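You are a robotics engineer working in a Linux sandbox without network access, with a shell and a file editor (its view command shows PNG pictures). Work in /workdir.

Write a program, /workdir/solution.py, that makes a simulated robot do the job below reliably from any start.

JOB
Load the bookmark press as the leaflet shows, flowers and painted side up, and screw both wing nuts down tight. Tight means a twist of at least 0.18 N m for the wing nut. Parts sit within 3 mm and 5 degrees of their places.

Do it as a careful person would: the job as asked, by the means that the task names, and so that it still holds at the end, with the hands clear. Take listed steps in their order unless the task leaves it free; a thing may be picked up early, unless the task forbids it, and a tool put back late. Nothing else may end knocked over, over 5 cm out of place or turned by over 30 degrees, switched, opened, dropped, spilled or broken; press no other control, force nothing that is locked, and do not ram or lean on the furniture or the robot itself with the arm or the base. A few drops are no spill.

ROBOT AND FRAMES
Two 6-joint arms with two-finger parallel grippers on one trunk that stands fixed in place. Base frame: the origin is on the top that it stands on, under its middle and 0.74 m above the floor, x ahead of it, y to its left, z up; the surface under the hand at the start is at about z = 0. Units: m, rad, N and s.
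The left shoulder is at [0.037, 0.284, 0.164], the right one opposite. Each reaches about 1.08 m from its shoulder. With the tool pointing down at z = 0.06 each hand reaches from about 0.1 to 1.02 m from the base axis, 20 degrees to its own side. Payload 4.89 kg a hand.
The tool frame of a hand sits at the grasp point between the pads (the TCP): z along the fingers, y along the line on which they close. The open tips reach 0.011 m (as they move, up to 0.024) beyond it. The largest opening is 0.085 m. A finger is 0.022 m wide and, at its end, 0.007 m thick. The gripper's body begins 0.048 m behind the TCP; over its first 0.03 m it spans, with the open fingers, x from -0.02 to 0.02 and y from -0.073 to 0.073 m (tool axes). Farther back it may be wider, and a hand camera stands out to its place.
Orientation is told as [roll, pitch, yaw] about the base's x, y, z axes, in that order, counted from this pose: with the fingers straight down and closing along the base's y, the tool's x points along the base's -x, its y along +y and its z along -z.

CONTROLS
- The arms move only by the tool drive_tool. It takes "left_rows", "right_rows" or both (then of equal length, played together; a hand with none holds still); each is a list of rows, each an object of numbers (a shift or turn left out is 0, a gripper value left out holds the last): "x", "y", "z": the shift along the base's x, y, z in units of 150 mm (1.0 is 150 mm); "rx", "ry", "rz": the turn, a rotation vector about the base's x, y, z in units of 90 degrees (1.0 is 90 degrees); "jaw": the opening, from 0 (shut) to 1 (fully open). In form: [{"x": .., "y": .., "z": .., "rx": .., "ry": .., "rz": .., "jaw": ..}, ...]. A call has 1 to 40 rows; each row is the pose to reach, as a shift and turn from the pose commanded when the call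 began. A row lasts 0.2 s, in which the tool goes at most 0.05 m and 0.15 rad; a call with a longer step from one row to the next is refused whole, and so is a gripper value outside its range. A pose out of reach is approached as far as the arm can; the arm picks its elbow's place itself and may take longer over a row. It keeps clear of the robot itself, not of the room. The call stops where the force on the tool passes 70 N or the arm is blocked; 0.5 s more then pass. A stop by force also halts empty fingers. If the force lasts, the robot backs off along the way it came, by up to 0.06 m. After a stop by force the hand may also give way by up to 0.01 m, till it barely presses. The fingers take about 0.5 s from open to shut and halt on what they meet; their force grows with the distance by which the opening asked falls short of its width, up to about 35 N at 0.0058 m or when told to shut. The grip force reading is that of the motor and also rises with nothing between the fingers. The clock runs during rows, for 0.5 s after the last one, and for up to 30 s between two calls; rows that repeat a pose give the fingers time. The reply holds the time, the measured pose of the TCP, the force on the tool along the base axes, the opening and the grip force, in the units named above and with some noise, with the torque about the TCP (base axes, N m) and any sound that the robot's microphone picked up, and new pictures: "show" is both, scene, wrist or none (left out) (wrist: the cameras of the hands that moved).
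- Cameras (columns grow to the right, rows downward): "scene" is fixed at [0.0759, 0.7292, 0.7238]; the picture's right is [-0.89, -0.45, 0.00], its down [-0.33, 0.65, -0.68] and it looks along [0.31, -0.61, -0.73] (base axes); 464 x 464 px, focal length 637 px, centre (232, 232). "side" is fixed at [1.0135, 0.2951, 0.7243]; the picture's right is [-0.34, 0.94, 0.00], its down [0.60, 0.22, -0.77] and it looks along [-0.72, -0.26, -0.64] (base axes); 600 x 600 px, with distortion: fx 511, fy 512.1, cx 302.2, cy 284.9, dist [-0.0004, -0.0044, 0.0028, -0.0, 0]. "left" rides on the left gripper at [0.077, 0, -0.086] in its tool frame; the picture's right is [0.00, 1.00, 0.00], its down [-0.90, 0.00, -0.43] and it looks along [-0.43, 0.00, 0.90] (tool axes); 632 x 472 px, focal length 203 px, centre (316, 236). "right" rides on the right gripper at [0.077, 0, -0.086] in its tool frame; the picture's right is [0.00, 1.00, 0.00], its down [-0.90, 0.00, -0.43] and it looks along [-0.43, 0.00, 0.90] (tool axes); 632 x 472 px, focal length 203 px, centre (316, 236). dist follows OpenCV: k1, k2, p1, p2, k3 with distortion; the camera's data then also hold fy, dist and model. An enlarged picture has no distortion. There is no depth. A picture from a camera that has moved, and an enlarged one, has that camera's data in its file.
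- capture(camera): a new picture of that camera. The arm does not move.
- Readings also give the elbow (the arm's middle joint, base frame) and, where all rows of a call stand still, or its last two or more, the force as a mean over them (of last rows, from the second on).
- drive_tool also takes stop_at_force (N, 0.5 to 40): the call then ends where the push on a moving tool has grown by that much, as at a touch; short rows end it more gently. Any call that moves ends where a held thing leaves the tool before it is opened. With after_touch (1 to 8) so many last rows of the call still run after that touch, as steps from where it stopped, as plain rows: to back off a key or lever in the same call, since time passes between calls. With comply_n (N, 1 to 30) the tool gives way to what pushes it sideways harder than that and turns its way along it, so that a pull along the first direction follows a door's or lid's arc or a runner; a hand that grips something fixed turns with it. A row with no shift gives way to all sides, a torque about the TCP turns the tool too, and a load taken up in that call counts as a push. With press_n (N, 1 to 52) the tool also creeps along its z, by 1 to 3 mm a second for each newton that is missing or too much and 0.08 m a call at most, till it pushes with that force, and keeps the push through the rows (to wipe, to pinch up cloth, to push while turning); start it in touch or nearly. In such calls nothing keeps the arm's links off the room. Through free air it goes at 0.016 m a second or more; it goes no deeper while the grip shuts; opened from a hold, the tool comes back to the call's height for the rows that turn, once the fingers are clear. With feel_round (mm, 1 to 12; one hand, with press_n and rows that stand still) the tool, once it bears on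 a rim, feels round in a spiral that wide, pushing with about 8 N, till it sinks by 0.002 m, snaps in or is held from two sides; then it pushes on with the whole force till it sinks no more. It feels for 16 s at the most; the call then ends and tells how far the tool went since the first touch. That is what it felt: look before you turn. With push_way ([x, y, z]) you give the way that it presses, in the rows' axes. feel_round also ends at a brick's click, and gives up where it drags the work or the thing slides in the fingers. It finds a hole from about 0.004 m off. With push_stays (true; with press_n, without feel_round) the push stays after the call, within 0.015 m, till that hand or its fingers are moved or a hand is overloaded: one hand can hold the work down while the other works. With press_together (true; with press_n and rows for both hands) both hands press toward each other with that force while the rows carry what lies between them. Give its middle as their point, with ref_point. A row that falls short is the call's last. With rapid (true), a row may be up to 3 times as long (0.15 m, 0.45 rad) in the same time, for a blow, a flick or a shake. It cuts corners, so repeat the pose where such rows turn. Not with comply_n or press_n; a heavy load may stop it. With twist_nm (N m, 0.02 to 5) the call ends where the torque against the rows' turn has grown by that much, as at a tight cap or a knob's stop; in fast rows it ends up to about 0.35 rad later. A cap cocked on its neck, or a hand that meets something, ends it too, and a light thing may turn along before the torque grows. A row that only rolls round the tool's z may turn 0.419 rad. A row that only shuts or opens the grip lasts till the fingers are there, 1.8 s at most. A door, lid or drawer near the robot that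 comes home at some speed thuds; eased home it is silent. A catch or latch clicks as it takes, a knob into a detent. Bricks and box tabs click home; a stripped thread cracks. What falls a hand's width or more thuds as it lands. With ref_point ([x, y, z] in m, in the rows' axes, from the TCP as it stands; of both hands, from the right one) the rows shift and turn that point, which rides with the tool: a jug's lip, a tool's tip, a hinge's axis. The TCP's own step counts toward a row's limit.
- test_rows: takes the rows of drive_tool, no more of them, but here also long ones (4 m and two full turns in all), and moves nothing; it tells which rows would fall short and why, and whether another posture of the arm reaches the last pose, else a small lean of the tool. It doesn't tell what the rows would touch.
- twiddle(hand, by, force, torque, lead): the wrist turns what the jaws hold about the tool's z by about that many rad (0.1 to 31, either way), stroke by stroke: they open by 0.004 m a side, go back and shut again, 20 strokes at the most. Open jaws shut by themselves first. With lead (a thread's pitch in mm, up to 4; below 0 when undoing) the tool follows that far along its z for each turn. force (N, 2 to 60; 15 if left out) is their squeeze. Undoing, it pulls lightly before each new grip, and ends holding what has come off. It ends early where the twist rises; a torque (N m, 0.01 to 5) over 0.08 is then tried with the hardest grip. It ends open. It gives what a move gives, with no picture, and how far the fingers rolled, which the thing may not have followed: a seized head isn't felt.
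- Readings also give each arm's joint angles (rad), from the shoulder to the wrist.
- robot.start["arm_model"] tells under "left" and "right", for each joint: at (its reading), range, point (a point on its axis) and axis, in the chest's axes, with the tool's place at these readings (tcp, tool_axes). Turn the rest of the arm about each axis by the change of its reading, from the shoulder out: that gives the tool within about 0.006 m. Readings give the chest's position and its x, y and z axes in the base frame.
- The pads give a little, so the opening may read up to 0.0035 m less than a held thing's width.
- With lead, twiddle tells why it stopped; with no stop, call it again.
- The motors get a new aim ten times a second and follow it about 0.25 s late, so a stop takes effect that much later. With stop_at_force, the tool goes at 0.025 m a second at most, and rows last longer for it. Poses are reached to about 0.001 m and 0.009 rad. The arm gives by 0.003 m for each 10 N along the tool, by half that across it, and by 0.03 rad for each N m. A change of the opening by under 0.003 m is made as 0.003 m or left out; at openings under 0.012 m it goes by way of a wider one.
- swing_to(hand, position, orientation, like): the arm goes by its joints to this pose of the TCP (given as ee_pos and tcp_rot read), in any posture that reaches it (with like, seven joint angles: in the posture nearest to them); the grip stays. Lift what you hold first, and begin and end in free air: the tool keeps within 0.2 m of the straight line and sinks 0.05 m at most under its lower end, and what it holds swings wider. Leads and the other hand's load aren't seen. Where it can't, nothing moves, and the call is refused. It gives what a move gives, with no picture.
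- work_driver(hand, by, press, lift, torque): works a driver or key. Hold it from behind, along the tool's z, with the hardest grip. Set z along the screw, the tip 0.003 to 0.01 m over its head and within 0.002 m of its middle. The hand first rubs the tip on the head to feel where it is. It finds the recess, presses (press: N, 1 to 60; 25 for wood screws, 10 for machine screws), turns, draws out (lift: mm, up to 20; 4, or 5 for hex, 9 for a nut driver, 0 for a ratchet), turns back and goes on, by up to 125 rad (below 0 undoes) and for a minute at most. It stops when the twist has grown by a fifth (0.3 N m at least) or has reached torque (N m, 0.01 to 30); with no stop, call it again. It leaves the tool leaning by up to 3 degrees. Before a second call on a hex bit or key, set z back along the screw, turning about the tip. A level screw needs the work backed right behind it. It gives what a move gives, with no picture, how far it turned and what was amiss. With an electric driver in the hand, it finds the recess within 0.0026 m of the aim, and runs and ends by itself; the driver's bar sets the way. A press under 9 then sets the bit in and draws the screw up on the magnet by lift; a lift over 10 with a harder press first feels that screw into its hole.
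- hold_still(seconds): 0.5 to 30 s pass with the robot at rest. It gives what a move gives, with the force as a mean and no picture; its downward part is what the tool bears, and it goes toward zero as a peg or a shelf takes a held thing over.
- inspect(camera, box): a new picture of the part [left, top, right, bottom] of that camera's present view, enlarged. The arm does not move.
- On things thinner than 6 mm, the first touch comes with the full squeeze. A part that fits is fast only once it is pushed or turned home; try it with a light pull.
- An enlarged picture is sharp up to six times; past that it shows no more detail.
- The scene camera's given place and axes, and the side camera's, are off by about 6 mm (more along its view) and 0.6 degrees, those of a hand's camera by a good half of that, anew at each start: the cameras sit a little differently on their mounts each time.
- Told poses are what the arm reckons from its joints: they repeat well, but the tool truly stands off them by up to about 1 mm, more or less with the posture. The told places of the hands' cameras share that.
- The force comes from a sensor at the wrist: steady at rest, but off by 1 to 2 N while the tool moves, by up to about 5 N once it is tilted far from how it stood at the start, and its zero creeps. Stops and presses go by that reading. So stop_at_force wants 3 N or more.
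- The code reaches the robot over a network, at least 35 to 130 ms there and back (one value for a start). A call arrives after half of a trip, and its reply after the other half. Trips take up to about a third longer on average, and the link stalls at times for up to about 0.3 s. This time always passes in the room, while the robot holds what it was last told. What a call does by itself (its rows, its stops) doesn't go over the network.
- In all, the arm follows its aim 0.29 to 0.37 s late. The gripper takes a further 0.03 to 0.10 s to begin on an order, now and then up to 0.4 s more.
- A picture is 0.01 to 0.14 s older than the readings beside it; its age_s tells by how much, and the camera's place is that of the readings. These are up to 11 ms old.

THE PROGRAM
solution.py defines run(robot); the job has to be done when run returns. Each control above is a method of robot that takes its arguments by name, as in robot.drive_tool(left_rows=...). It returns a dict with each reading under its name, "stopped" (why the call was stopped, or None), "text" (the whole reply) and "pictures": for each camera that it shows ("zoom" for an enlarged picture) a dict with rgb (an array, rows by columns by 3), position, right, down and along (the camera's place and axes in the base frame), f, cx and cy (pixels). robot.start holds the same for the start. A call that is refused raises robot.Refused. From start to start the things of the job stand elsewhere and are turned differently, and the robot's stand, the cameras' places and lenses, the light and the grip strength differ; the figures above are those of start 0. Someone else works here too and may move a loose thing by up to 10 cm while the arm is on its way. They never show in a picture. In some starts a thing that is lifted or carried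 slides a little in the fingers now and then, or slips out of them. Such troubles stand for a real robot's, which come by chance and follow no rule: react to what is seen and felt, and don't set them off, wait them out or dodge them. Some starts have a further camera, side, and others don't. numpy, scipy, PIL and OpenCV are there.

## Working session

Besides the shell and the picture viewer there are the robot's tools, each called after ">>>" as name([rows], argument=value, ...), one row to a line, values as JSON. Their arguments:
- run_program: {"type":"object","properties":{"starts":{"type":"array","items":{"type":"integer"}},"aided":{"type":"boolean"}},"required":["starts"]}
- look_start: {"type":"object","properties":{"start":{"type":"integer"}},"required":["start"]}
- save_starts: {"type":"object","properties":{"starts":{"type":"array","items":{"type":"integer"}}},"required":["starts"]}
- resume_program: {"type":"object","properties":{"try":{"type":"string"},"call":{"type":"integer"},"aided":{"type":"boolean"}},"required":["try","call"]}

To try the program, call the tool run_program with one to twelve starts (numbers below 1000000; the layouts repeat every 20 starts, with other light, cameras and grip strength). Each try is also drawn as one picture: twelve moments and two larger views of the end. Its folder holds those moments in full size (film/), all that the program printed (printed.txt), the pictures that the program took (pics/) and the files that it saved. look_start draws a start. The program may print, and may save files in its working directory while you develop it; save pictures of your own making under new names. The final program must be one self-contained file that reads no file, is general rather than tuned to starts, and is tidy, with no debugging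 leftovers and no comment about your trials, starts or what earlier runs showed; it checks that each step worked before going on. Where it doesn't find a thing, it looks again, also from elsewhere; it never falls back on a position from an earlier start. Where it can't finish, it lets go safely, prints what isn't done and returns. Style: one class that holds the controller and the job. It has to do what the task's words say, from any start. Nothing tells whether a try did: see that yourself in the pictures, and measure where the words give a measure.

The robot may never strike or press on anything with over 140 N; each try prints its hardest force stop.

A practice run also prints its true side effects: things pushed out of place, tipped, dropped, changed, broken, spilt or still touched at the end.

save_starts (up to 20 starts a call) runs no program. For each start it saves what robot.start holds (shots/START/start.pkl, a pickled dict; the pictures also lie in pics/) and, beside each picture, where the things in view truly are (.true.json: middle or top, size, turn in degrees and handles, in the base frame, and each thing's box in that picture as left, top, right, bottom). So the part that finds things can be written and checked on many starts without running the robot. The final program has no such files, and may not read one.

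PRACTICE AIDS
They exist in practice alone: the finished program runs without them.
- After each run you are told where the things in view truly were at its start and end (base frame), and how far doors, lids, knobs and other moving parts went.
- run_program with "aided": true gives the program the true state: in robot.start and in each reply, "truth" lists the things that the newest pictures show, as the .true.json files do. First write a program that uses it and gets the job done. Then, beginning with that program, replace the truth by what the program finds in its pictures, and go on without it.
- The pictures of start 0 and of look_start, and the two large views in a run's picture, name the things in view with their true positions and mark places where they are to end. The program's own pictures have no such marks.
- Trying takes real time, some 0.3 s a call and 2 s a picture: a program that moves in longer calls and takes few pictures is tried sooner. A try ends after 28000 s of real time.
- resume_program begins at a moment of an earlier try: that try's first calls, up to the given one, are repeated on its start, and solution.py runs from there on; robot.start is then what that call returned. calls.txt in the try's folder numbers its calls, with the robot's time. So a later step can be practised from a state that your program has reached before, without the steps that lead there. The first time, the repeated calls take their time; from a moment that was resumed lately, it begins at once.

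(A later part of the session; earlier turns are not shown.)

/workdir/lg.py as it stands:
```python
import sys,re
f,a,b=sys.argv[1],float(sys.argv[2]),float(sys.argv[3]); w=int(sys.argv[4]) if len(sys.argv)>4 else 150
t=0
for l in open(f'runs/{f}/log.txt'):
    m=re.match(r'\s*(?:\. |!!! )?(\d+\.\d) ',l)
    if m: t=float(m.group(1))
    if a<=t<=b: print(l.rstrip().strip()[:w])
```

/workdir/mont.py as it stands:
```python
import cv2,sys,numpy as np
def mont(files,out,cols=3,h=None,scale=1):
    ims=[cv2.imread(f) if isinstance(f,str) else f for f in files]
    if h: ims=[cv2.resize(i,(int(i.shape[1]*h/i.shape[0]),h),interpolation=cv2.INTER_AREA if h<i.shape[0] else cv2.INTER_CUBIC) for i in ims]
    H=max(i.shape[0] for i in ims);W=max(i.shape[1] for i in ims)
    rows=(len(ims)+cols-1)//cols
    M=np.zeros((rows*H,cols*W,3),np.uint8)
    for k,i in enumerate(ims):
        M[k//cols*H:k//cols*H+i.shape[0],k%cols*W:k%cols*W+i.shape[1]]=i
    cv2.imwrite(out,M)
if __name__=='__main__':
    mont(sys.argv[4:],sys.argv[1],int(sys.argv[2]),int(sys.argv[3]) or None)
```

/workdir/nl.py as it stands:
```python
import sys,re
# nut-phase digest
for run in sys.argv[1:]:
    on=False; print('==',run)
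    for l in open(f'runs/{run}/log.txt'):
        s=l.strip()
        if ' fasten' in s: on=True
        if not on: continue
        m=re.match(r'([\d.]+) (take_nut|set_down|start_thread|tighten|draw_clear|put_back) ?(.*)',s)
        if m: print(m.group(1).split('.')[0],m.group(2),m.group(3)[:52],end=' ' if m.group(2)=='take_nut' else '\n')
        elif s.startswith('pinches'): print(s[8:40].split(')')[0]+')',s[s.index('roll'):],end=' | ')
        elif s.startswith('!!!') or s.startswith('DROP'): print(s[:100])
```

>>> run_program(starts=[1,3,5,9,14,16,18,19], aided=true)

```text
start 1: the program ran to its end; ended at 788 s after 731 calls; force stops 0; side effects: none; picture: runs/033_start1/film.png
truly, at the start (base frame, m): bookmark press base middle [0.302, 0.061, 0.031], turned -112.0 degrees; corrugated card middle [0.313, 0.275, 0.021], turned 0.0 degrees; pansy blotter middle [0.334, -0.338, 0.022], turned 4.0 degrees; corrugated card middle [0.329, -0.254, 0.021], turned 4.0 degrees; daisy blotter middle [0.314, 0.443, 0.022], turned 0.0 degrees; corrugated card middle [0.314, 0.359, 0.021], turned 0.0 degrees; painted press board middle [0.324, -0.17, 0.025], turned 4.0 degrees; wing nut middle [0.102, 0.225, 0.007], turned -131.0 degrees; wing nut middle [0.37, -0.081, 0.007], turned 98.0 degrees; bookmark press leaflet middle [0.563, 0.036, 0.133], turned -88.0 degrees; pencil sharpener crank middle [0.887, -0.21, 0.119], turned to -0.0 degrees (shut 0.0, open 360.0); brush washer plug middle [0.774, 0.2, 0.06], turned 90.0 degrees; card rest board middle [0.281, 0.359, 0.01], turned -90.0 degrees; paint tube middle [0.89, -0.07, 0.064], turned 80.0 degrees; brush washer cord middle [0.813, 0.195, 0.009]; bud vase middle [0.8, 0.0,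 0.067], turned 0.0 degrees
truly, at the end (base frame, m): bookmark press base middle [0.302, 0.062, 0.031], turned -112.0 degrees; corrugated card middle [0.302, 0.062, 0.04], turned 68.0 degrees; pansy blotter middle [0.302, 0.062, 0.026], turned 68.0 degrees; corrugated card middle [0.301, 0.063, 0.022], turned 68.0 degrees; daisy blotter middle [0.302, 0.061, 0.035], turned 68.0 degrees; corrugated card middle [0.302, 0.061, 0.031], turned 68.0 degrees; painted press board middle [0.302, 0.062, 0.048], turned 68.0 degrees; wing nut middle [0.102, 0.225, 0.007], turned -131.0 degrees; wing nut middle [0.33, -0.34, 0.018], turned -89.0 degrees
truly, parts that move: pencil sharpener crank turns from 0 (shut) to 360 (open) degrees: -0 at the start, -0 to -0 on the way, -0 at the end
Stopped: the free bolt is out of reach.
Not done: screw a wing nut tight, screw a wing nut tight.
501 start_thread: the free bolt is out of reach; 540 start_thread: the free bolt is out of reach; 578 start_thread: the free bolt is out of reach; 618 start_thread: the free bolt is out of reach; 657 start_thread: the free bolt is out of reach; 695 start_thread: the free bolt is out of reach; 732 start_thread: the free bolt is out of reach; 770 start_thread: the free bolt is out of reach

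start 3: the program ran to its end; ended at 816 s after 758 calls; force stops 0; side effects: none; picture: runs/033_start3/film.png
truly, at the start (base frame, m): bookmark press base middle [0.352, 0.046, 0.031], turned 134.0 degrees; corrugated card middle [0.337, 0.251, 0.021], turned 0.0 degrees; pansy blotter middle [0.379, -0.305, 0.022], turned 15.0 degrees; corrugated card middle [0.357, -0.224, 0.021], turned 15.0 degrees; daisy blotter middle [0.336, 0.419, 0.022], turned 0.0 degrees; corrugated card middle [0.336, 0.335, 0.021], turned 0.0 degrees; painted press board middle [0.335, -0.143, 0.025], turned 15.0 degrees; wing nut middle [0.171, 0.272, 0.016], turned -18.0 degrees; wing nut middle [0.162, -0.167, 0.016], turned -58.0 degrees; bookmark press leaflet middle [0.61, 0.073, 0.133], turned -89.0 degrees; blotter rest board middle [0.325, -0.233, 0.01], turned -75.0 degrees; brush washer plug middle [0.824, 0.2, 0.06], turned 90.0 degrees; card rest board middle [0.303, 0.335, 0.01], turned -90.0 degrees
truly, at the end (base frame, m): bookmark press base middle [0.352, 0.046, 0.031], turned 134.0 degrees; corrugated card middle [0.352, 0.046, 0.031], turned -46.0 degrees; pansy blotter middle [0.352, 0.046, 0.026], turned -46.0 degrees; corrugated card middle [0.353, 0.046, 0.022], turned -46.0 degrees; daisy blotter middle [0.353, 0.046, 0.035], turned -46.0 degrees; corrugated card middle [0.353, 0.045, 0.04], turned -46.0 degrees; painted press board middle [0.352, 0.046, 0.048], turned -46.0 degrees; wing nut middle [0.174, 0.271, 0.016], turned -18.0 degrees; wing nut middle [0.375, -0.306, 0.018], turned -90.0 degrees
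Stopped: the free bolt is out of reach.
Not done: screw a wing nut tight, screw a wing nut tight.
521 start_thread: the free bolt is out of reach; 562 start_thread: the free bolt is out of reach; 602 start_thread: the free bolt is out of reach; 641 start_thread: the free bolt is out of reach; 680 start_thread: the free bolt is out of reach; 719 start_thread: the free bolt is out of reach; 758 start_thread: the free bolt is out of reach; 797 start_thread: the free bolt is out of reach

start 5: the program ran to its end; ended at 756 s after 664 calls; force stops 0; side effects: none; picture: runs/033_start5/film.png
truly, at the start (base frame, m): bookmark press base middle [0.29, 0.061, 0.031], turned 159.0 degrees; corrugated card middle [0.371, 0.235, 0.021], turned 9.0 degrees; pansy blotter middle [0.375, -0.327, 0.022], turned 4.0 degrees; corrugated card middle [0.369, -0.243, 0.021], turned 4.0 degrees; daisy blotter middle [0.344, 0.401, 0.022], turned 9.0 degrees; corrugated card middle [0.358, 0.318, 0.021], turned 9.0 degrees; painted press board middle [0.362, -0.159, 0.025], turned 4.0 degrees; wing nut middle [0.384, 0.487, 0.007], turned 83.0 degrees; wing nut middle [0.219, -0.128, 0.011], turned 8.0 degrees; bookmark press leaflet middle [0.616, 0.008, 0.133], turned -91.0 degrees; blotter rest board middle [0.336, -0.246, 0.01], turned -86.0 degrees; card rest board middle [0.325, 0.313, 0.01], turned -81.0 degrees; bud vase middle [0.85, 0.0, 0.067], turned 0.0 degrees
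truly, at the end (base frame, m): bookmark press base middle [0.29, 0.061, 0.031], turned 159.0 degrees; corrugated card middle [0.289, 0.061, 0.04], turned -22.0 degrees; pansy blotter middle [0.289, 0.061, 0.026], turned -21.0 degrees; corrugated card middle [0.289, 0.061, 0.022], turned -21.0 degrees; daisy blotter middle [0.29, 0.061, 0.035], turned -21.0 degrees; corrugated card middle [0.29, 0.061, 0.031], turned -21.0 degrees; painted press board middle [0.29, 0.061, 0.048], turned -21.0 degrees; wing nut middle [0.384, 0.487, 0.007], turned 83.0 degrees; wing nut middle [0.218, -0.117, 0.009], turned -8.0 degrees; card rest board middle [0.325, 0.313, 0.01], turned -81.0 degrees
Stopped: the free bolt is out of reach.
Not done: screw a wing nut tight, screw a wing nut tight.
449 take_nut: the fingers found no hold on the wing nut; 483 start_thread: the free bolt is out of reach; 526 start_thread: the free bolt is out of reach; 570 start_thread: the free bolt is out of reach; 613 start_thread: the free bolt is out of reach; 656 start_thread: the free bolt is out of reach; 696 start_thread: the free bolt is out of reach; 736 start_thread: the free bolt is out of reach

start 9: the program ran to its end; ended at 938 s after 845 calls; force stops 0; side effects: none; picture: runs/033_start9/film.png
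truly, at the start (base frame, m): bookmark press base middle [0.27, -0.071, 0.031], turned -2.0 degrees; corrugated card middle [0.33, 0.154, 0.021], turned 2.0 degrees; pansy blotter middle [0.338, -0.419, 0.022], turned 0.0 degrees; corrugated card middle [0.338, -0.335, 0.021], turned 0.0 degrees; daisy blotter middle [0.325, 0.322, 0.022], turned 2.0 degrees; corrugated card middle [0.327, 0.238, 0.021], turned 2.0 degrees; painted press board middle [0.338, -0.251, 0.025], turned 0.0 degrees; wing nut middle [0.115, 0.159, 0.007], turned 87.0 degrees; wing nut middle [0.386, -0.481, 0.007], turned -144.0 degrees; bookmark press leaflet middle [0.557, -0.05, 0.133], turned -90.0 degrees; blotter rest board middle [0.305, -0.335, 0.01], turned -90.0 degrees
truly, at the end (base frame, m): bookmark press base middle [0.27, -0.071, 0.031], turned -2.0 degrees; corrugated card middle [0.27, -0.071, 0.04], turned -2.0 degrees; pansy blotter middle [0.27, -0.07, 0.026], turned -2.0 degrees; corrugated card middle [0.27, -0.071, 0.022], turned -2.0 degrees; daisy blotter middle [0.27, -0.071, 0.035], turned -2.0 degrees; corrugated card middle [0.269, -0.071, 0.031], turned -2.0 degrees; painted press board middle [0.27, -0.07, 0.048], turned -2.0 degrees; wing nut middle [0.166, 0.297, 0.018], turned 132.0 degrees; wing nut middle [0.329, -0.421, 0.018], turned -91.0 degrees
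Stopped: the free bolt is out of reach.
Not done: screw a wing nut tight, screw a wing nut tight.
101 slip_on: stopped in row 14 (right hand): the held thing ; 301 slip_on: stopped in row 11 (left hand): the held thing l; 532 set_down: stopped in row 19 (left hand): the held thing ; 652 start_thread: the free bolt is out of reach; 691 start_thread: the free bolt is out of reach; 730 start_thread: the free bolt is out of reach; 802 start_thread: the free bolt is out of reach; 842 start_thread:

start 14: the program ran to its end; ended at 203 s after 156 calls; force stops 0; side effects: none; picture: runs/033_start14/film.png
truly, at the start (base frame, m): bookmark press base middle [0.275, -0.003, 0.031], turned 23.0 degrees; corrugated card middle [0.323, 0.201, 0.021], turned -4.0 degrees; pansy blotter middle [0.329, -0.387, 0.022], turned 5.0 degrees; corrugated card middle [0.321, -0.304, 0.021], turned 5.0 degrees; daisy blotter middle [0.335, 0.369, 0.022], turned -4.0 degrees; corrugated card middle [0.329, 0.285, 0.021], turned -4.0 degrees; painted press board middle [0.314, -0.22, 0.025], turned 5.0 degrees; wing nut middle [0.195, 0.397, 0.016], turned 29.0 degrees; wing nut middle [0.119, -0.14, 0.007], turned 66.0 degrees; bookmark press leaflet middle [0.565, -0.002, 0.133], turned -92.0 degrees; brush washer plug middle [0.774, 0.15, 0.06], turned 90.0 degrees; brush washer cord middle [0.813, 0.145, 0.009]; bud vase middle [0.8, -0.05, 0.067], turned 0.0 degrees; card rest board middle [0.296, 0.287, 0.01], turned -94.0 degrees; brush washer bowl middle [0.91, 0.152, 0.083], turned 90.0 degrees; brush washer scrub mat middle [0.91, 0.15, 0.057], turned to -0.0 degrees (shut 0.0, open 360.0)
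truly, at the end (base frame, m): bookmark press base middle [0.275, -0.003, 0.031], turned 23.0 degrees; corrugated card middle [0.323, 0.201, 0.021], turned -4.0 degrees; pansy blotter middle [0.329, -0.387, 0.022], turned 5.0 degrees; corrugated card middle [0.321, -0.304, 0.021], turned 5.0 degrees; daisy blotter middle [0.335, 0.369, 0.022], turned -4.0 degrees; corrugated card middle [0.329, 0.285, 0.021], turned -4.0 degrees; painted press board middle [0.314, -0.22, 0.025], turned 5.0 degrees; wing nut middle [0.195, 0.397, 0.016], turned 29.0 degrees; wing nut middle [0.119, -0.14, 0.007], turned 66.0 degrees
truly, parts that move: brush washer scrub mat turns from 0 (shut) to 360 (open) degrees: -0 at the start, -0 to -0 on the way, -0 at the end; pencil sharpener crank turns from 0 (shut) to 360 (open) degrees: -0 at the start, -0 to -0 on the way, -0 at the end; pencil sharpener shavings tray slides from 0 (shut) to 55 (open) mm: 0 at the start, 0 to 0 on the way, 0 at the end
Stopped: the leaflet was not found.
Not done: lay the card, lay the pansy blotter, lay the card, lay the daisy blotter, lay the card, lay the painted board, screw a wing nut tight, screw a wing nut tight.
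62 take_stock: the left camera shows too few sheets to be ca; 130 take_stock: the leaflet was not found; 194 take_stock: the leaflet was not found

start 16: the program ran to its end; ended at 642 s after 1166 calls; force stops 0; side effects: none; picture: runs/033_start16/film.png
truly, at the start (base frame, m): bookmark press base middle [0.294, 0.111, 0.031], turned 143.0 degrees; corrugated card middle [0.305, 0.299, 0.021], turned -4.0 degrees; pansy blotter middle [0.324, -0.263, 0.022], turned 14.0 degrees; corrugated card middle [0.305, -0.181, 0.021], turned 14.0 degrees; daisy blotter middle [0.318, 0.467, 0.022], turned -4.0 degrees; corrugated card middle [0.311, 0.383, 0.021], turned -4.0 degrees; painted press board middle [0.285, -0.1, 0.025], turned 14.0 degrees; wing nut middle [0.168, 0.342, 0.016], turned -74.0 degrees; wing nut middle [0.111, -0.112, 0.016], turned -52.0 degrees; brush washer plug middle [0.774, 0.25, 0.06], turned 90.0 degrees; bookmark press leaflet middle [0.567, 0.098, 0.133], turned -91.0 degrees; paint palette middle [0.85, 0.48, 0.006], turned 12.0 degrees; pencil sharpener crank middle [0.887, -0.16, 0.119], turned to -0.0 degrees (shut 0.0, open 360.0); blotter rest board middle [0.272, -0.189, 0.01], turned -76.0 degrees; pencil sharpener shavings tray middle [0.826, -0.16, 0.021], slid to 0.0 (shut 0.0, open 0.055); brush washer bowl middle [0.91, 0.252, 0.083], turned 90.0 degrees
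truly, at the end (base frame, m): bookmark press base middle [0.294, 0.111, 0.031], turned 143.0 degrees; corrugated card middle [0.295, 0.111, 0.031], turned -37.0 degrees; pansy blotter middle [0.294, 0.112, 0.026], turned -36.0 degrees; corrugated card middle [0.294, 0.111, 0.022], turned -37.0 degrees; daisy blotter middle [0.295, 0.111, 0.035], turned -37.0 degrees; corrugated card middle [0.294, 0.111, 0.04], turned -37.0 degrees; painted press board middle [0.295, 0.111, 0.048], turned -37.0 degrees; wing nut middle [0.167, 0.344, 0.016], turned -75.0 degrees; wing nut middle [0.109, -0.11, 0.015], turned -52.0 degrees
truly, parts that move: pencil sharpener crank turns from 0 (shut) to 360 (open) degrees: -0 at the start, -0 to -0 on the way, -0 at the end; pencil sharpener shavings tray slides from 0 (shut) to 55 (open) mm: 0 at the start, 0 to 0 on the way, 0 at the end
Stopped: the part is out of reach.
Not done: screw a wing nut tight, screw a wing nut tight.
425 draw_clear: the part is out of reach; 454 draw_clear: the part is out of reach; 483 draw_clear: the part is out of reach; 512 draw_clear: the part is out of reach; 542 draw_clear: the part is out of reach; 569 draw_clear: the part is out of reach; 598 draw_clear: the part is out of reach; 627 draw_clear: the part is out of reach

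start 18: the program ran to its end; ended at 562 s after 642 calls; force stops 0; side effects: none; picture: runs/033_start18/film.png
truly, at the start (base frame, m): bookmark press base middle [0.317, 0.001, 0.031], turned 125.0 degrees; corrugated card middle [0.309, 0.182, 0.021], turned 5.0 degrees; pansy blotter middle [0.338, -0.369, 0.022], turned 0.0 degrees; corrugated card middle [0.338, -0.285, 0.021], turned 0.0 degrees; daisy blotter middle [0.293, 0.349, 0.022], turned 5.0 degrees; corrugated card middle [0.301, 0.265, 0.021], turned 5.0 degrees; painted press board middle [0.338, -0.201, 0.025], turned 0.0 degrees; wing nut middle [0.12, 0.19, 0.007], turned 161.0 degrees; wing nut middle [0.115, -0.17, 0.007], turned 121.0 degrees; bookmark press leaflet middle [0.565, -0.04, 0.133], turned -91.0 degrees; brush washer plug middle [0.774, 0.15, 0.06], turned 90.0 degrees; blotter rest board middle [0.305, -0.285, 0.01], turned -90.0 degrees; brush washer cord middle [0.813, 0.145, 0.009]; bud vase middle [0.8, -0.05, 0.067], turned 0.0 degrees; brush washer bowl middle [0.91, 0.152, 0.083], turned 90.0 degrees; card rest board middle [0.268, 0.262, 0.01], turned -85.0 degrees
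truly, at the end (base frame, m): bookmark press base middle [0.317, 0.001, 0.031], turned 125.0 degrees; corrugated card middle [0.317, 0.001, 0.04], turned -55.0 degrees; pansy blotter middle [0.317, 0.001, 0.026], turned -55.0 degrees; corrugated card middle [0.317, 0.002, 0.022], turned -54.0 degrees; daisy blotter middle [0.317, 0.0, 0.035], turned -55.0 degrees; corrugated card middle [0.317, 0.001, 0.031], turned -55.0 degrees; painted press board middle [0.317, 0.001, 0.048], turned -55.0 degrees; wing nut middle [0.12, 0.19, 0.007], turned 161.0 degrees; wing nut middle [0.115, -0.17, 0.007], turned 121.0 degrees
Stopped: the part is out of reach.
Not done: screw a wing nut tight, screw a wing nut tight.
412 draw_clear: the part is out of reach; 431 draw_clear: the part is out of reach; 452 draw_clear: the part is out of reach; 474 draw_clear: the part is out of reach; 495 draw_clear: the part is out of reach; 516 draw_clear: the part is out of reach; 535 draw_clear: the part is out of reach; 555 draw_clear: the part is out of reach

start 19: the program ran to its end; ended at 847 s after 754 calls; force stops 0; side effects: none; picture: runs/033_start19/film.png
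truly, at the start (base frame, m): bookmark press base middle [0.339, -0.045, 0.031], turned -64.0 degrees; corrugated card middle [0.374, 0.168, 0.021], turned 1.0 degrees; pansy blotter middle [0.384, -0.43, 0.022], turned -1.0 degrees; corrugated card middle [0.385, -0.346, 0.021], turned -1.0 degrees; daisy blotter middle [0.372, 0.336, 0.022], turned 1.0 degrees; corrugated card middle [0.373, 0.252, 0.021], turned 1.0 degrees; painted press board middle [0.386, -0.262, 0.025], turned -1.0 degrees; wing nut middle [0.181, 0.081, 0.007], turned 163.0 degrees; wing nut middle [0.374, -0.514, 0.007], turned 86.0 degrees; bookmark press leaflet middle [0.609, -0.011, 0.133], turned -91.0 degrees; brush washer plug middle [0.824, 0.1, 0.06], turned 90.0 degrees; bud vase middle [0.85, -0.1, 0.067], turned 0.0 degrees; brush washer cord middle [0.863, 0.095, 0.009]; card rest board middle [0.34, 0.252, 0.01], turned -89.0 degrees; clear case lid middle [0.555, 0.078, -0.148], turned 0.0 degrees; lid rest board middle [0.555, 0.05, -0.164], turned -90.0 degrees
truly, at the end (base frame, m): bookmark press base middle [0.339, -0.044, 0.031], turned -64.0 degrees; corrugated card middle [0.339, -0.045, 0.04], turned -64.0 degrees; pansy blotter middle [0.338, -0.044, 0.026], turned -64.0 degrees; corrugated card middle [0.339, -0.044, 0.022], turned -64.0 degrees; daisy blotter middle [0.339, -0.045, 0.035], turned -64.0 degrees; corrugated card middle [0.339, -0.045, 0.031], turned -64.0 degrees; painted press board middle [0.339, -0.045, 0.048], turned -64.0 degrees; wing nut middle [0.34, 0.272, 0.018], turned -93.0 degrees; wing nut middle [0.375, -0.431, 0.018], turned -92.0 degrees; blotter rest board middle [0.352, -0.346, 0.01], turned -91.0 degrees
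Stopped: the free bolt is out of reach.
Not done: screw a wing nut tight, screw a wing nut tight.
466 take_nut: the wing nut is no longer where it was; 581 start_thread: the free bolt is out of reach; 621 start_thread: the free bolt is out of reach; 665 start_thread: the free bolt is out of reach; 709 start_thread: the free bolt is out of reach; 749 start_thread: the free bolt is out of reach; 788 start_thread: the free bolt is out of reach; 828 start_thread: the free bolt is out of reach
```

```bash
cd /workdir; grep -m3 -A0 "TEST" <(python3 lg.py 033_start1 485 501 330); echo; python3 nl.py 033_start1 033_start5 033_start9 033_start19 | grep -v "free bolt\|start_thread\|put_back" | awk '/^==/{n=0} n++<7' | cut -c1-230; echo; python3 lg.py 033_start16 380 426 300 | grep -v "^-> examine" | awk '/^TEST/{n++; if(n%25!=1)next} {print}' | head -14
```

```text
TEST right hand would fall short: row 22, 23 (row 22: joint 6 at its end (1 is at the shoulder); short by 0.028 m and 2.356 rad; another posture of the arm reaches the last pose)
TEST right hand would fall short: row 25, 26 (row 25: joint 6 at its end (1 is at the shoulder); short by 0.028 m and 2.356 rad; another posture of the arm reaches the last pose)
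TEST right hand would fall short: row 24, 25 (row 24: joint 6 at its end (1 is at the shoulder); short by 0.021 m and 1.745 rad; another posture of the arm reaches the last pose)

== 033_start1
437 take_nut [368.7 -80.9 6.8 h98.6 t89.2] 32 [(17, 111) roll 1 | 459 set_down right [-2.4 -0.0 20.3 h-90.2 t110.4]
== 033_start5
430 take_nut [218.5 -127.7 10.9 h9.0 t56.1] 0 [] roll -38) roll -38 | 430 draw_clear [ 0.2185 -0.1277  0.0109] (([203.1 -154.4 38.2 h-30.
!!! 448.9 take_nut the fingers found no hold on the wing nut
== 033_start9
503 take_nut [114.6 159.9 6.4 h86.9 t90.1] 36 [(17, 110) roll 0 | 526 set_down left [0.1 -0.0 19.6 h-90.2 t119.6]
!!! 531.7 set_down stopped in row 19 (left hand): the held thing left the tool; the commanded pose i
596 take_nut [385.9 -480.6 7.3 h-143.7 t90.4] 15 [(62, 109) roll -1 | 612 set_down right [-3.6 0.9 20.6 h-99.5 t110.7]
752 take_nut [329.5 -416.5 18.0 h90.7 t0.6] 36 [(-96, 179) roll 0 | 769 set_down right [0.3 -0.9 22.6 h89.9 t173.3]
== 033_start19
416 take_nut [181.3 81.2 6.6 h162.8 t90.5] 36 [(18, 109) roll 2 | 436 set_down left [-1.0 -0.2 19.5 h-89.0 t109.9]
459 take_nut [362.4 336.3 18.3 h89.2 t0.8] 36 [(-96, 179) roll 0 | !!! 465.9 take_nut the wing nut is no longer where it was
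519 take_nut [373.6 -513.4 7.4 h86.2 t87.8] 36 [(16, 112) roll 0 | 538 set_down right [-2.7 -0.2 19.7 h-89.8 t110.7]

408.7 examine [0.164  0.3439 0.01  ] ((0 0) (30 0) (30 -19) (30 19) (30 -40) (30 40))
-> best_nut  ([167.3 343.4 15.3 h-74.6 t89.2] 0.6017) [0.6, 0.6, 0.6, 0.6]
-> find_nut  [167.3 343.4 15.3 h-74.6 t89.2]
420.3 take_nut [167.3 343.4 15.3 h-74.6 t89.2]
pinches 14 [(40, 91), (71, 101), (73, 91), (73, 91)] roll 18
TEST right hand would fall short: row 18, 19, 20, 21, 22, 23, 24, 25, 26 (row 18: the arm would meet the other arm; short by 0.006 m and 0.0 rad; no clear posture reaches the last pose from here; it does with the tool turned by [-0.14, 0.506, 0.0] rad about the base axes)
TEST right hand would fall short: row 27, 28, 29, 30, 31, 32, 33 (row 27: the arm would meet the other arm; short by 0.025 m and 0.122 rad; no clear posture reaches the last pose from here)
425.4 draw_clear [0.1673 0.3434 0.0153] (([135.1 343.4 38.2 h-90.0 t180.0] [0.025 0.    0.   ]) ([133.9 352.4 38.2 h-105.0 t180.0] [ 0.0241 -0.0065  0.    ]) ([136.0 361.5 38.2 h-120.0 t180.0] [ 0.0217 -0.0125  0.    ]) ([141.2 369.5 38.2 h-135.0 t180.0] [ 0.0177 -0.0177  0.    ]) ([142.9 319.1 38.2
TEST right hand would fall short: row 18, 19, 20, 21, 22, 23, 24, 25, 26, 27 (row 18: the arm would meet the other arm; short by 0.023 m and 0.07 rad; no clear posture reaches the last pose from here)
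TEST right hand would fall short: row 20, 21, 22, 23, 24, 25, 26, 27, 28, 29, 30, 31 (row 20: the arm would meet the other arm; short by 0.004 m and 0.0 rad; no clear posture reaches the last pose from here)
!!! 425.4 draw_clear the part is out of reach
```

```bash
cd /workdir && head -c 1500 runs/033_start14/log.txt; ls runs/033_start14/pics | head -30 | tr '\n' ' '; python3 mont.py v/m1.jpg 3 330 $(ls runs/033_start14/pics/*left.png | head -7 | tail -6)
```

```text
 2.5 take_stock
     TRUTH bookmark press base (0.275, -0.003, 0.031) 23.0 0
     TRUTH corrugated card (0.323, 0.201, 0.021) -4.0 0
     TRUTH pansy blotter (0.329, -0.387, 0.022) 5.0 0
     TRUTH corrugated card (0.321, -0.304, 0.021) 5.0 0
     TRUTH daisy blotter (0.335, 0.369, 0.022) -4.0 0
     TRUTH corrugated card (0.329, 0.285, 0.021) -4.0 0
     TRUTH painted press board (0.314, -0.22, 0.025) 5.0 0
     TRUTH wing nut (0.195, 0.397, 0.016) 29.0 90
     TRUTH wing nut (0.119, -0.14, 0.007) 66.0 90
   -> find_slabs card (([326.2 286.1 19.3 h-4.8 t0.3] 0.5262) ([319.2 202.6 19.4 h-4.5 t0.2] 0.5047)) [0.53, 0.5, 0.29, 0.28] 
   -> find_slabs daisy blotter (([332.7 368.6 21.0 h-4.9 t0.6] 0.5963)) [0.6, 0.41, 0.4, 0.39] 
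   -> find_slabs card (([326.2 285.1 18.7 h-4.3 t0.4] 0.5582) ([319.7 201.5 18.9 h-4.0 t0.3] 0.4657)) [0.56, 0.47, 0.44, 0.27] 
   -> find_slabs daisy blotter (([332.6 368.7 20.6 h-4.4 t0.5] 0.7455)) [0.75, 0.55, 0.53, 0.26] 
   -> find_slabs daisy blotter (([332.8 369.0 20.4 h-4.7 t1.0] 0.6068)) [0.61] 
   -> find_slabs daisy blotter (([332.6 368.7 20.2 h-4.4 t0.9] 0.7444)) [0.74] 
   -> find_slabs daisy blotter (([335.1 365.2 18.2 h-4.5 t0.5] 0.6298)) [0.63] 
   -> find_slabs daisy blotter (([335.7 369.8 20.3 h-4.5 t0.9] 0.7821)) [0.78] 
   -> find_slabs daisy blotter (([335.5 369.4 19.7 h-4.5 t0.8] 0.8227)) [0.82, 0.55] 
   -> find_slabs daisy blotter (([333.8 369.2 19.9 h-4.8 t0.6] 0.6381)) [0.64] 
   -> find_slabs daisy blotter (([335.5 366.3 18.7 h-000_left.json 000_left.png 000_right.json 000_right.png 000_scene.json 000_scene.png 000_side.json 000_side.png 009_left.json 009_left.png 013_left.json 013_left.png 016_left.json 016_left.png 020_left.json 020_left.png 023_left.json 023_left.png 027_left.json 027_left.png 030_left.json 030_left.png 037_right.json 037_right.png 041_right.json 041_right.png 044_right.json 044_right.png 048_right.json 048_right.png 
```

View /workdir/v/m1.jpg

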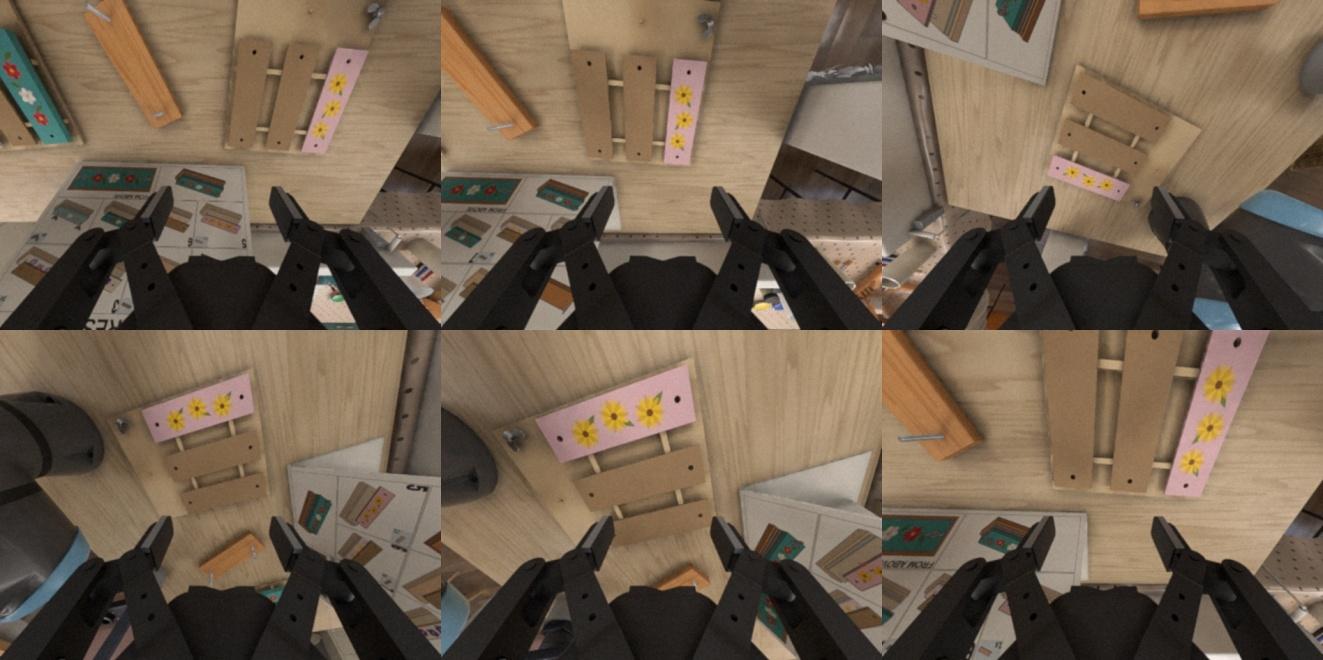

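```bash
cd /workdir && python3 lg.py 033_start19 436 470 170 | cut -c1-170; python3 lg.py 033_start9 531 597 130 | grep "examine \[\|TRUTH wing\|best_nut\|steel" | cut -c1-130; python3 lg.py 033_start18 390 412 260 | awk '/^TEST/{n++; if(n%12!=1)next} {print}' | cut -c1-200| head; python3 lg.py 033_start5 430 484 150 | grep -v "best_nut\|^-> ex" | cut -c1-150
```

```text
436.8 set_down left [-1.0 -0.2 19.5 h-89.0 t109.9]
. 445.8 {'stop_at_force': 3} row 10 (left hand): F by as muc [0.381, 0.3365, 0.0298] -0.005 F [-2.4, 4.7, -2.0] Mz 0.59 w 0.0325 []
448.5 find_nut
448.5 examine [0.3627 0.3368 0.017 ] ((0 0) (30 0) (30 -19) (30 19) (30 -40) (30 40))
TRUTH wing nut (0.362, 0.336, 0.018) -91.0 0
-> best_nut  ([362.4 336.3 18.3 h89.2 t0.8] 0.5642) [0.56, 0.56, 0.56, 0.56]
-> examine  [362.4 336.3 18.3 h89.2 t0.8]
-> find_nut  [362.4 336.3 18.3 h89.2 t0.8]
459.7 take_nut [362.4 336.3 18.3 h89.2 t0.8]
pinches 36 [(-96, 179), (-96, 179), (-66, 179), (-66, 179)] roll 0
TRUTH wing nut (0.344, 0.284, 0.018) -95.0 0
-> best_nut  ([362.4 336.3 18.3 h89.1 t0.8] 0.1182) [0.12]
!!! 465.9 take_nut the wing nut is no longer where it was
468.3 fasten
468.3 find_nut
TRUTH wing nut (0.34, 0.272, 0.018) -93.0 0
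-> see_press  True [0.71, 0.71, 0.71, 0.55] [338.9 -44.9 0.0 h-63.7 t0.0]
-> steel_spots  ([ 0.371 -0.509  0.01 ] [0.341 0.274 0.01 ] [ 0.338 -0.05   0.064] [ 0.08  -0.485  0.01 ] [ 0.566 -0.584  0.01 ] [ 0.086 -0.368  0.01 ])
535.2 examine [0.2397 0.2586 0.017 ] ((0 0) (30 0) (30 -19) (30 19) (30 -40) (30 40))
TRUTH wing nut (0.166, 0.297, 0.018) 132.0 180
-> best_nut  ([259.7 276.2 19.1 h-90.1 t84.3] 0.3054) [0.31, 0.3, 0.28, 0.26]
-> steel_spots  ([ 0.389  -0.4799  0.01  ] [0.158  0.2971 0.01  ] [ 0.08   -0.4829  0.01  ] [ 0.272  -0.0749  0.064 ] [ 0.083  -0.
584.2 examine [ 0.389  -0.4799  0.01  ] ((0 0) (30 0) (30 -19) (30 19) (30 -40) (30 40))
-> best_nut  ([385.9 -480.6 7.3 h-143.7 t90.4] 0.5782) [0.58, 0.58, 0.58, 0.58]
-> best_nut  ([385.8 -480.6 7.2 h-143.5 t90.5] 0.6396) [0.64, 0.64]
394.4 examine [0.122  0.1881 0.01  ] ((0 0) (30 0) (30 -19) (30 19) (30 -40) (30 40))
-> best_nut  ([118.4 189.5 5.3 h160.4 t89.5] 0.5544) [0.55, 0.55, 0.55, 0.55]
-> examine  [118.4 189.5 5.3 h160.4 t89.5]
-> find_nut  [118.4 189.5 5.3 h160.4 t89.5]
406.2 take_nut [118.4 189.5 5.3 h160.4 t89.5]
pinches 0 [] roll -18
406.2 draw_clear [0.1184 0.1895 0.0053] (([109.3 223.4 29.2 h-165.0 t180.0] [ 0.0065 -0.0241  0.    ]))
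TEST right hand would fall short: row 17, 18, 19, 20, 21, 22, 23, 24, 25 (row 17: the arm would meet the other arm; short by 0.019 m and 0.0 rad; no clear posture reaches the last pose from here)
!!! 412.0 draw_clear the part is out of reach
430.8 take_nut [218.5 -127.7 10.9 h9.0 t56.1]
pinches 0 [] roll -38
430.8 draw_clear [ 0.2185 -0.1277  0.0109] (([203.1 -154.4 38.2 h-30.0 t180.0] [0.02   0.0346 0.    ]) ([210.8 -156.5 38.2 h-15.0 t180.0] [0.0104 0.03
. 443.5 {'stop_at_force': 3}  [0.2031, -0.1535, 0.0342] 2.62 F [-0.7, 0.4, 0.1] Mz 0.02 w 0.0115 []
. 447.4 {'stop_at_force': 4} row 11 (right hand): F by as mu [0.2158, -0.1325, 0.0349] 2.62 F [-0.3, 0.2, 0.4] Mz 0.0 w 0.0115 []
!!! 448.9 take_nut the fingers found no hold on the wing nut
452.5 fasten
452.5 find_nut
452.5 examine [ 0.2285 -0.1104  0.008 ] ((0 0) (30 0) (30 -19) (30 19) (30 -40) (30 40))
TRUTH wing nut (0.214, -0.118, 0.009) -8.0 0
-> find_nut  [213.5 -117.4 8.2 h172.3 t0.5]
463.1 take_nut [213.5 -117.4 8.2 h172.3 t0.5]
pinches 36 [(-96, 179), (-96, 179), (-66, 179), (-66, 179)] roll 1
. 480.2 {'stop_at_force': 3}  [0.2144, -0.1174, 0.0307] 1.441 F [-0.8, 0.2, 0.2] Mz 0.05 w 0.0403 []
-> see_held_nut  [0.0 -0.3 22.1 h89.7 t179.1] [0.63, 0.62, 0.45, 0.37]
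-> take_nut  (right [0.0 -0.3 22.1 h89.7 t179.1])
483.0 start_thread right [0.0 -0.3 22.1 h89.7 t179.1]
TEST right hand would fall short: row 36, 37 (row 36: joint 6 at its end (1 is at the shoulder); short by 0.027 m and 2.304 rad; another posture of th
TEST right hand would fall short: row 27, 28 (row 27: joint 6 at its end (1 is at the shoulder); short by 0.027 m and 2.304 rad; another posture of th
TEST right hand would fall short: row 36, 37 (row 36: joint 6 at its end (1 is at the shoulder); short by 0.02 m and 1.693 rad; another posture of the
TEST right hand would fall short: row 30, 31 (row 30: joint 6 at its end (1 is at the shoulder); short by 0.02 m and 1.693 rad; another posture of the
TEST right hand would fall short: row 21, 22 (row 21: joint 6 at its end (1 is at the shoulder); short by 0.014 m and 1.169 rad; another posture of th
TEST right hand would fall short: row 31, 32 (row 31: joint 6 at its end (1 is at the shoulder); short by 0.014 m and 1.169 rad; another posture of th
-> stroke_start  None
TEST right hand would fall short: row 36, 37 (row 36: joint 6 at its end (1 is at the shoulder); short by 0.031 m and 2.566 rad; another posture of th
TEST right hand would fall short: row 27, 28 (row 27: joint 6 at its end (1 is at the shoulder); short by 0.031 m and 2.566 rad; another posture of th
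TEST right hand would fall short: row 36, 37 (row 36: joint 6 at its end (1 is at the shoulder); short by 0.023 m and 1.955 rad; another posture of th
TEST right hand would fall short: row 30, 31 (row 30: joint 6 at its end (1 is at the shoulder); short by 0.023 m and 1.955 rad; another posture of th
TEST right hand would fall short: row 21, 22 (row 21: joint 6 at its end (1 is at the shoulder); short by 0.017 m and 1.431 rad; another posture of th
TEST right hand would fall short: row 31, 32 (row 31: joint 6 at its end (1 is at the shoulder); short by 0.017 m and 1.431 rad; another posture of th
-> stroke_start  None
!!! 483.0 start_thread the free bolt is out of reach
```

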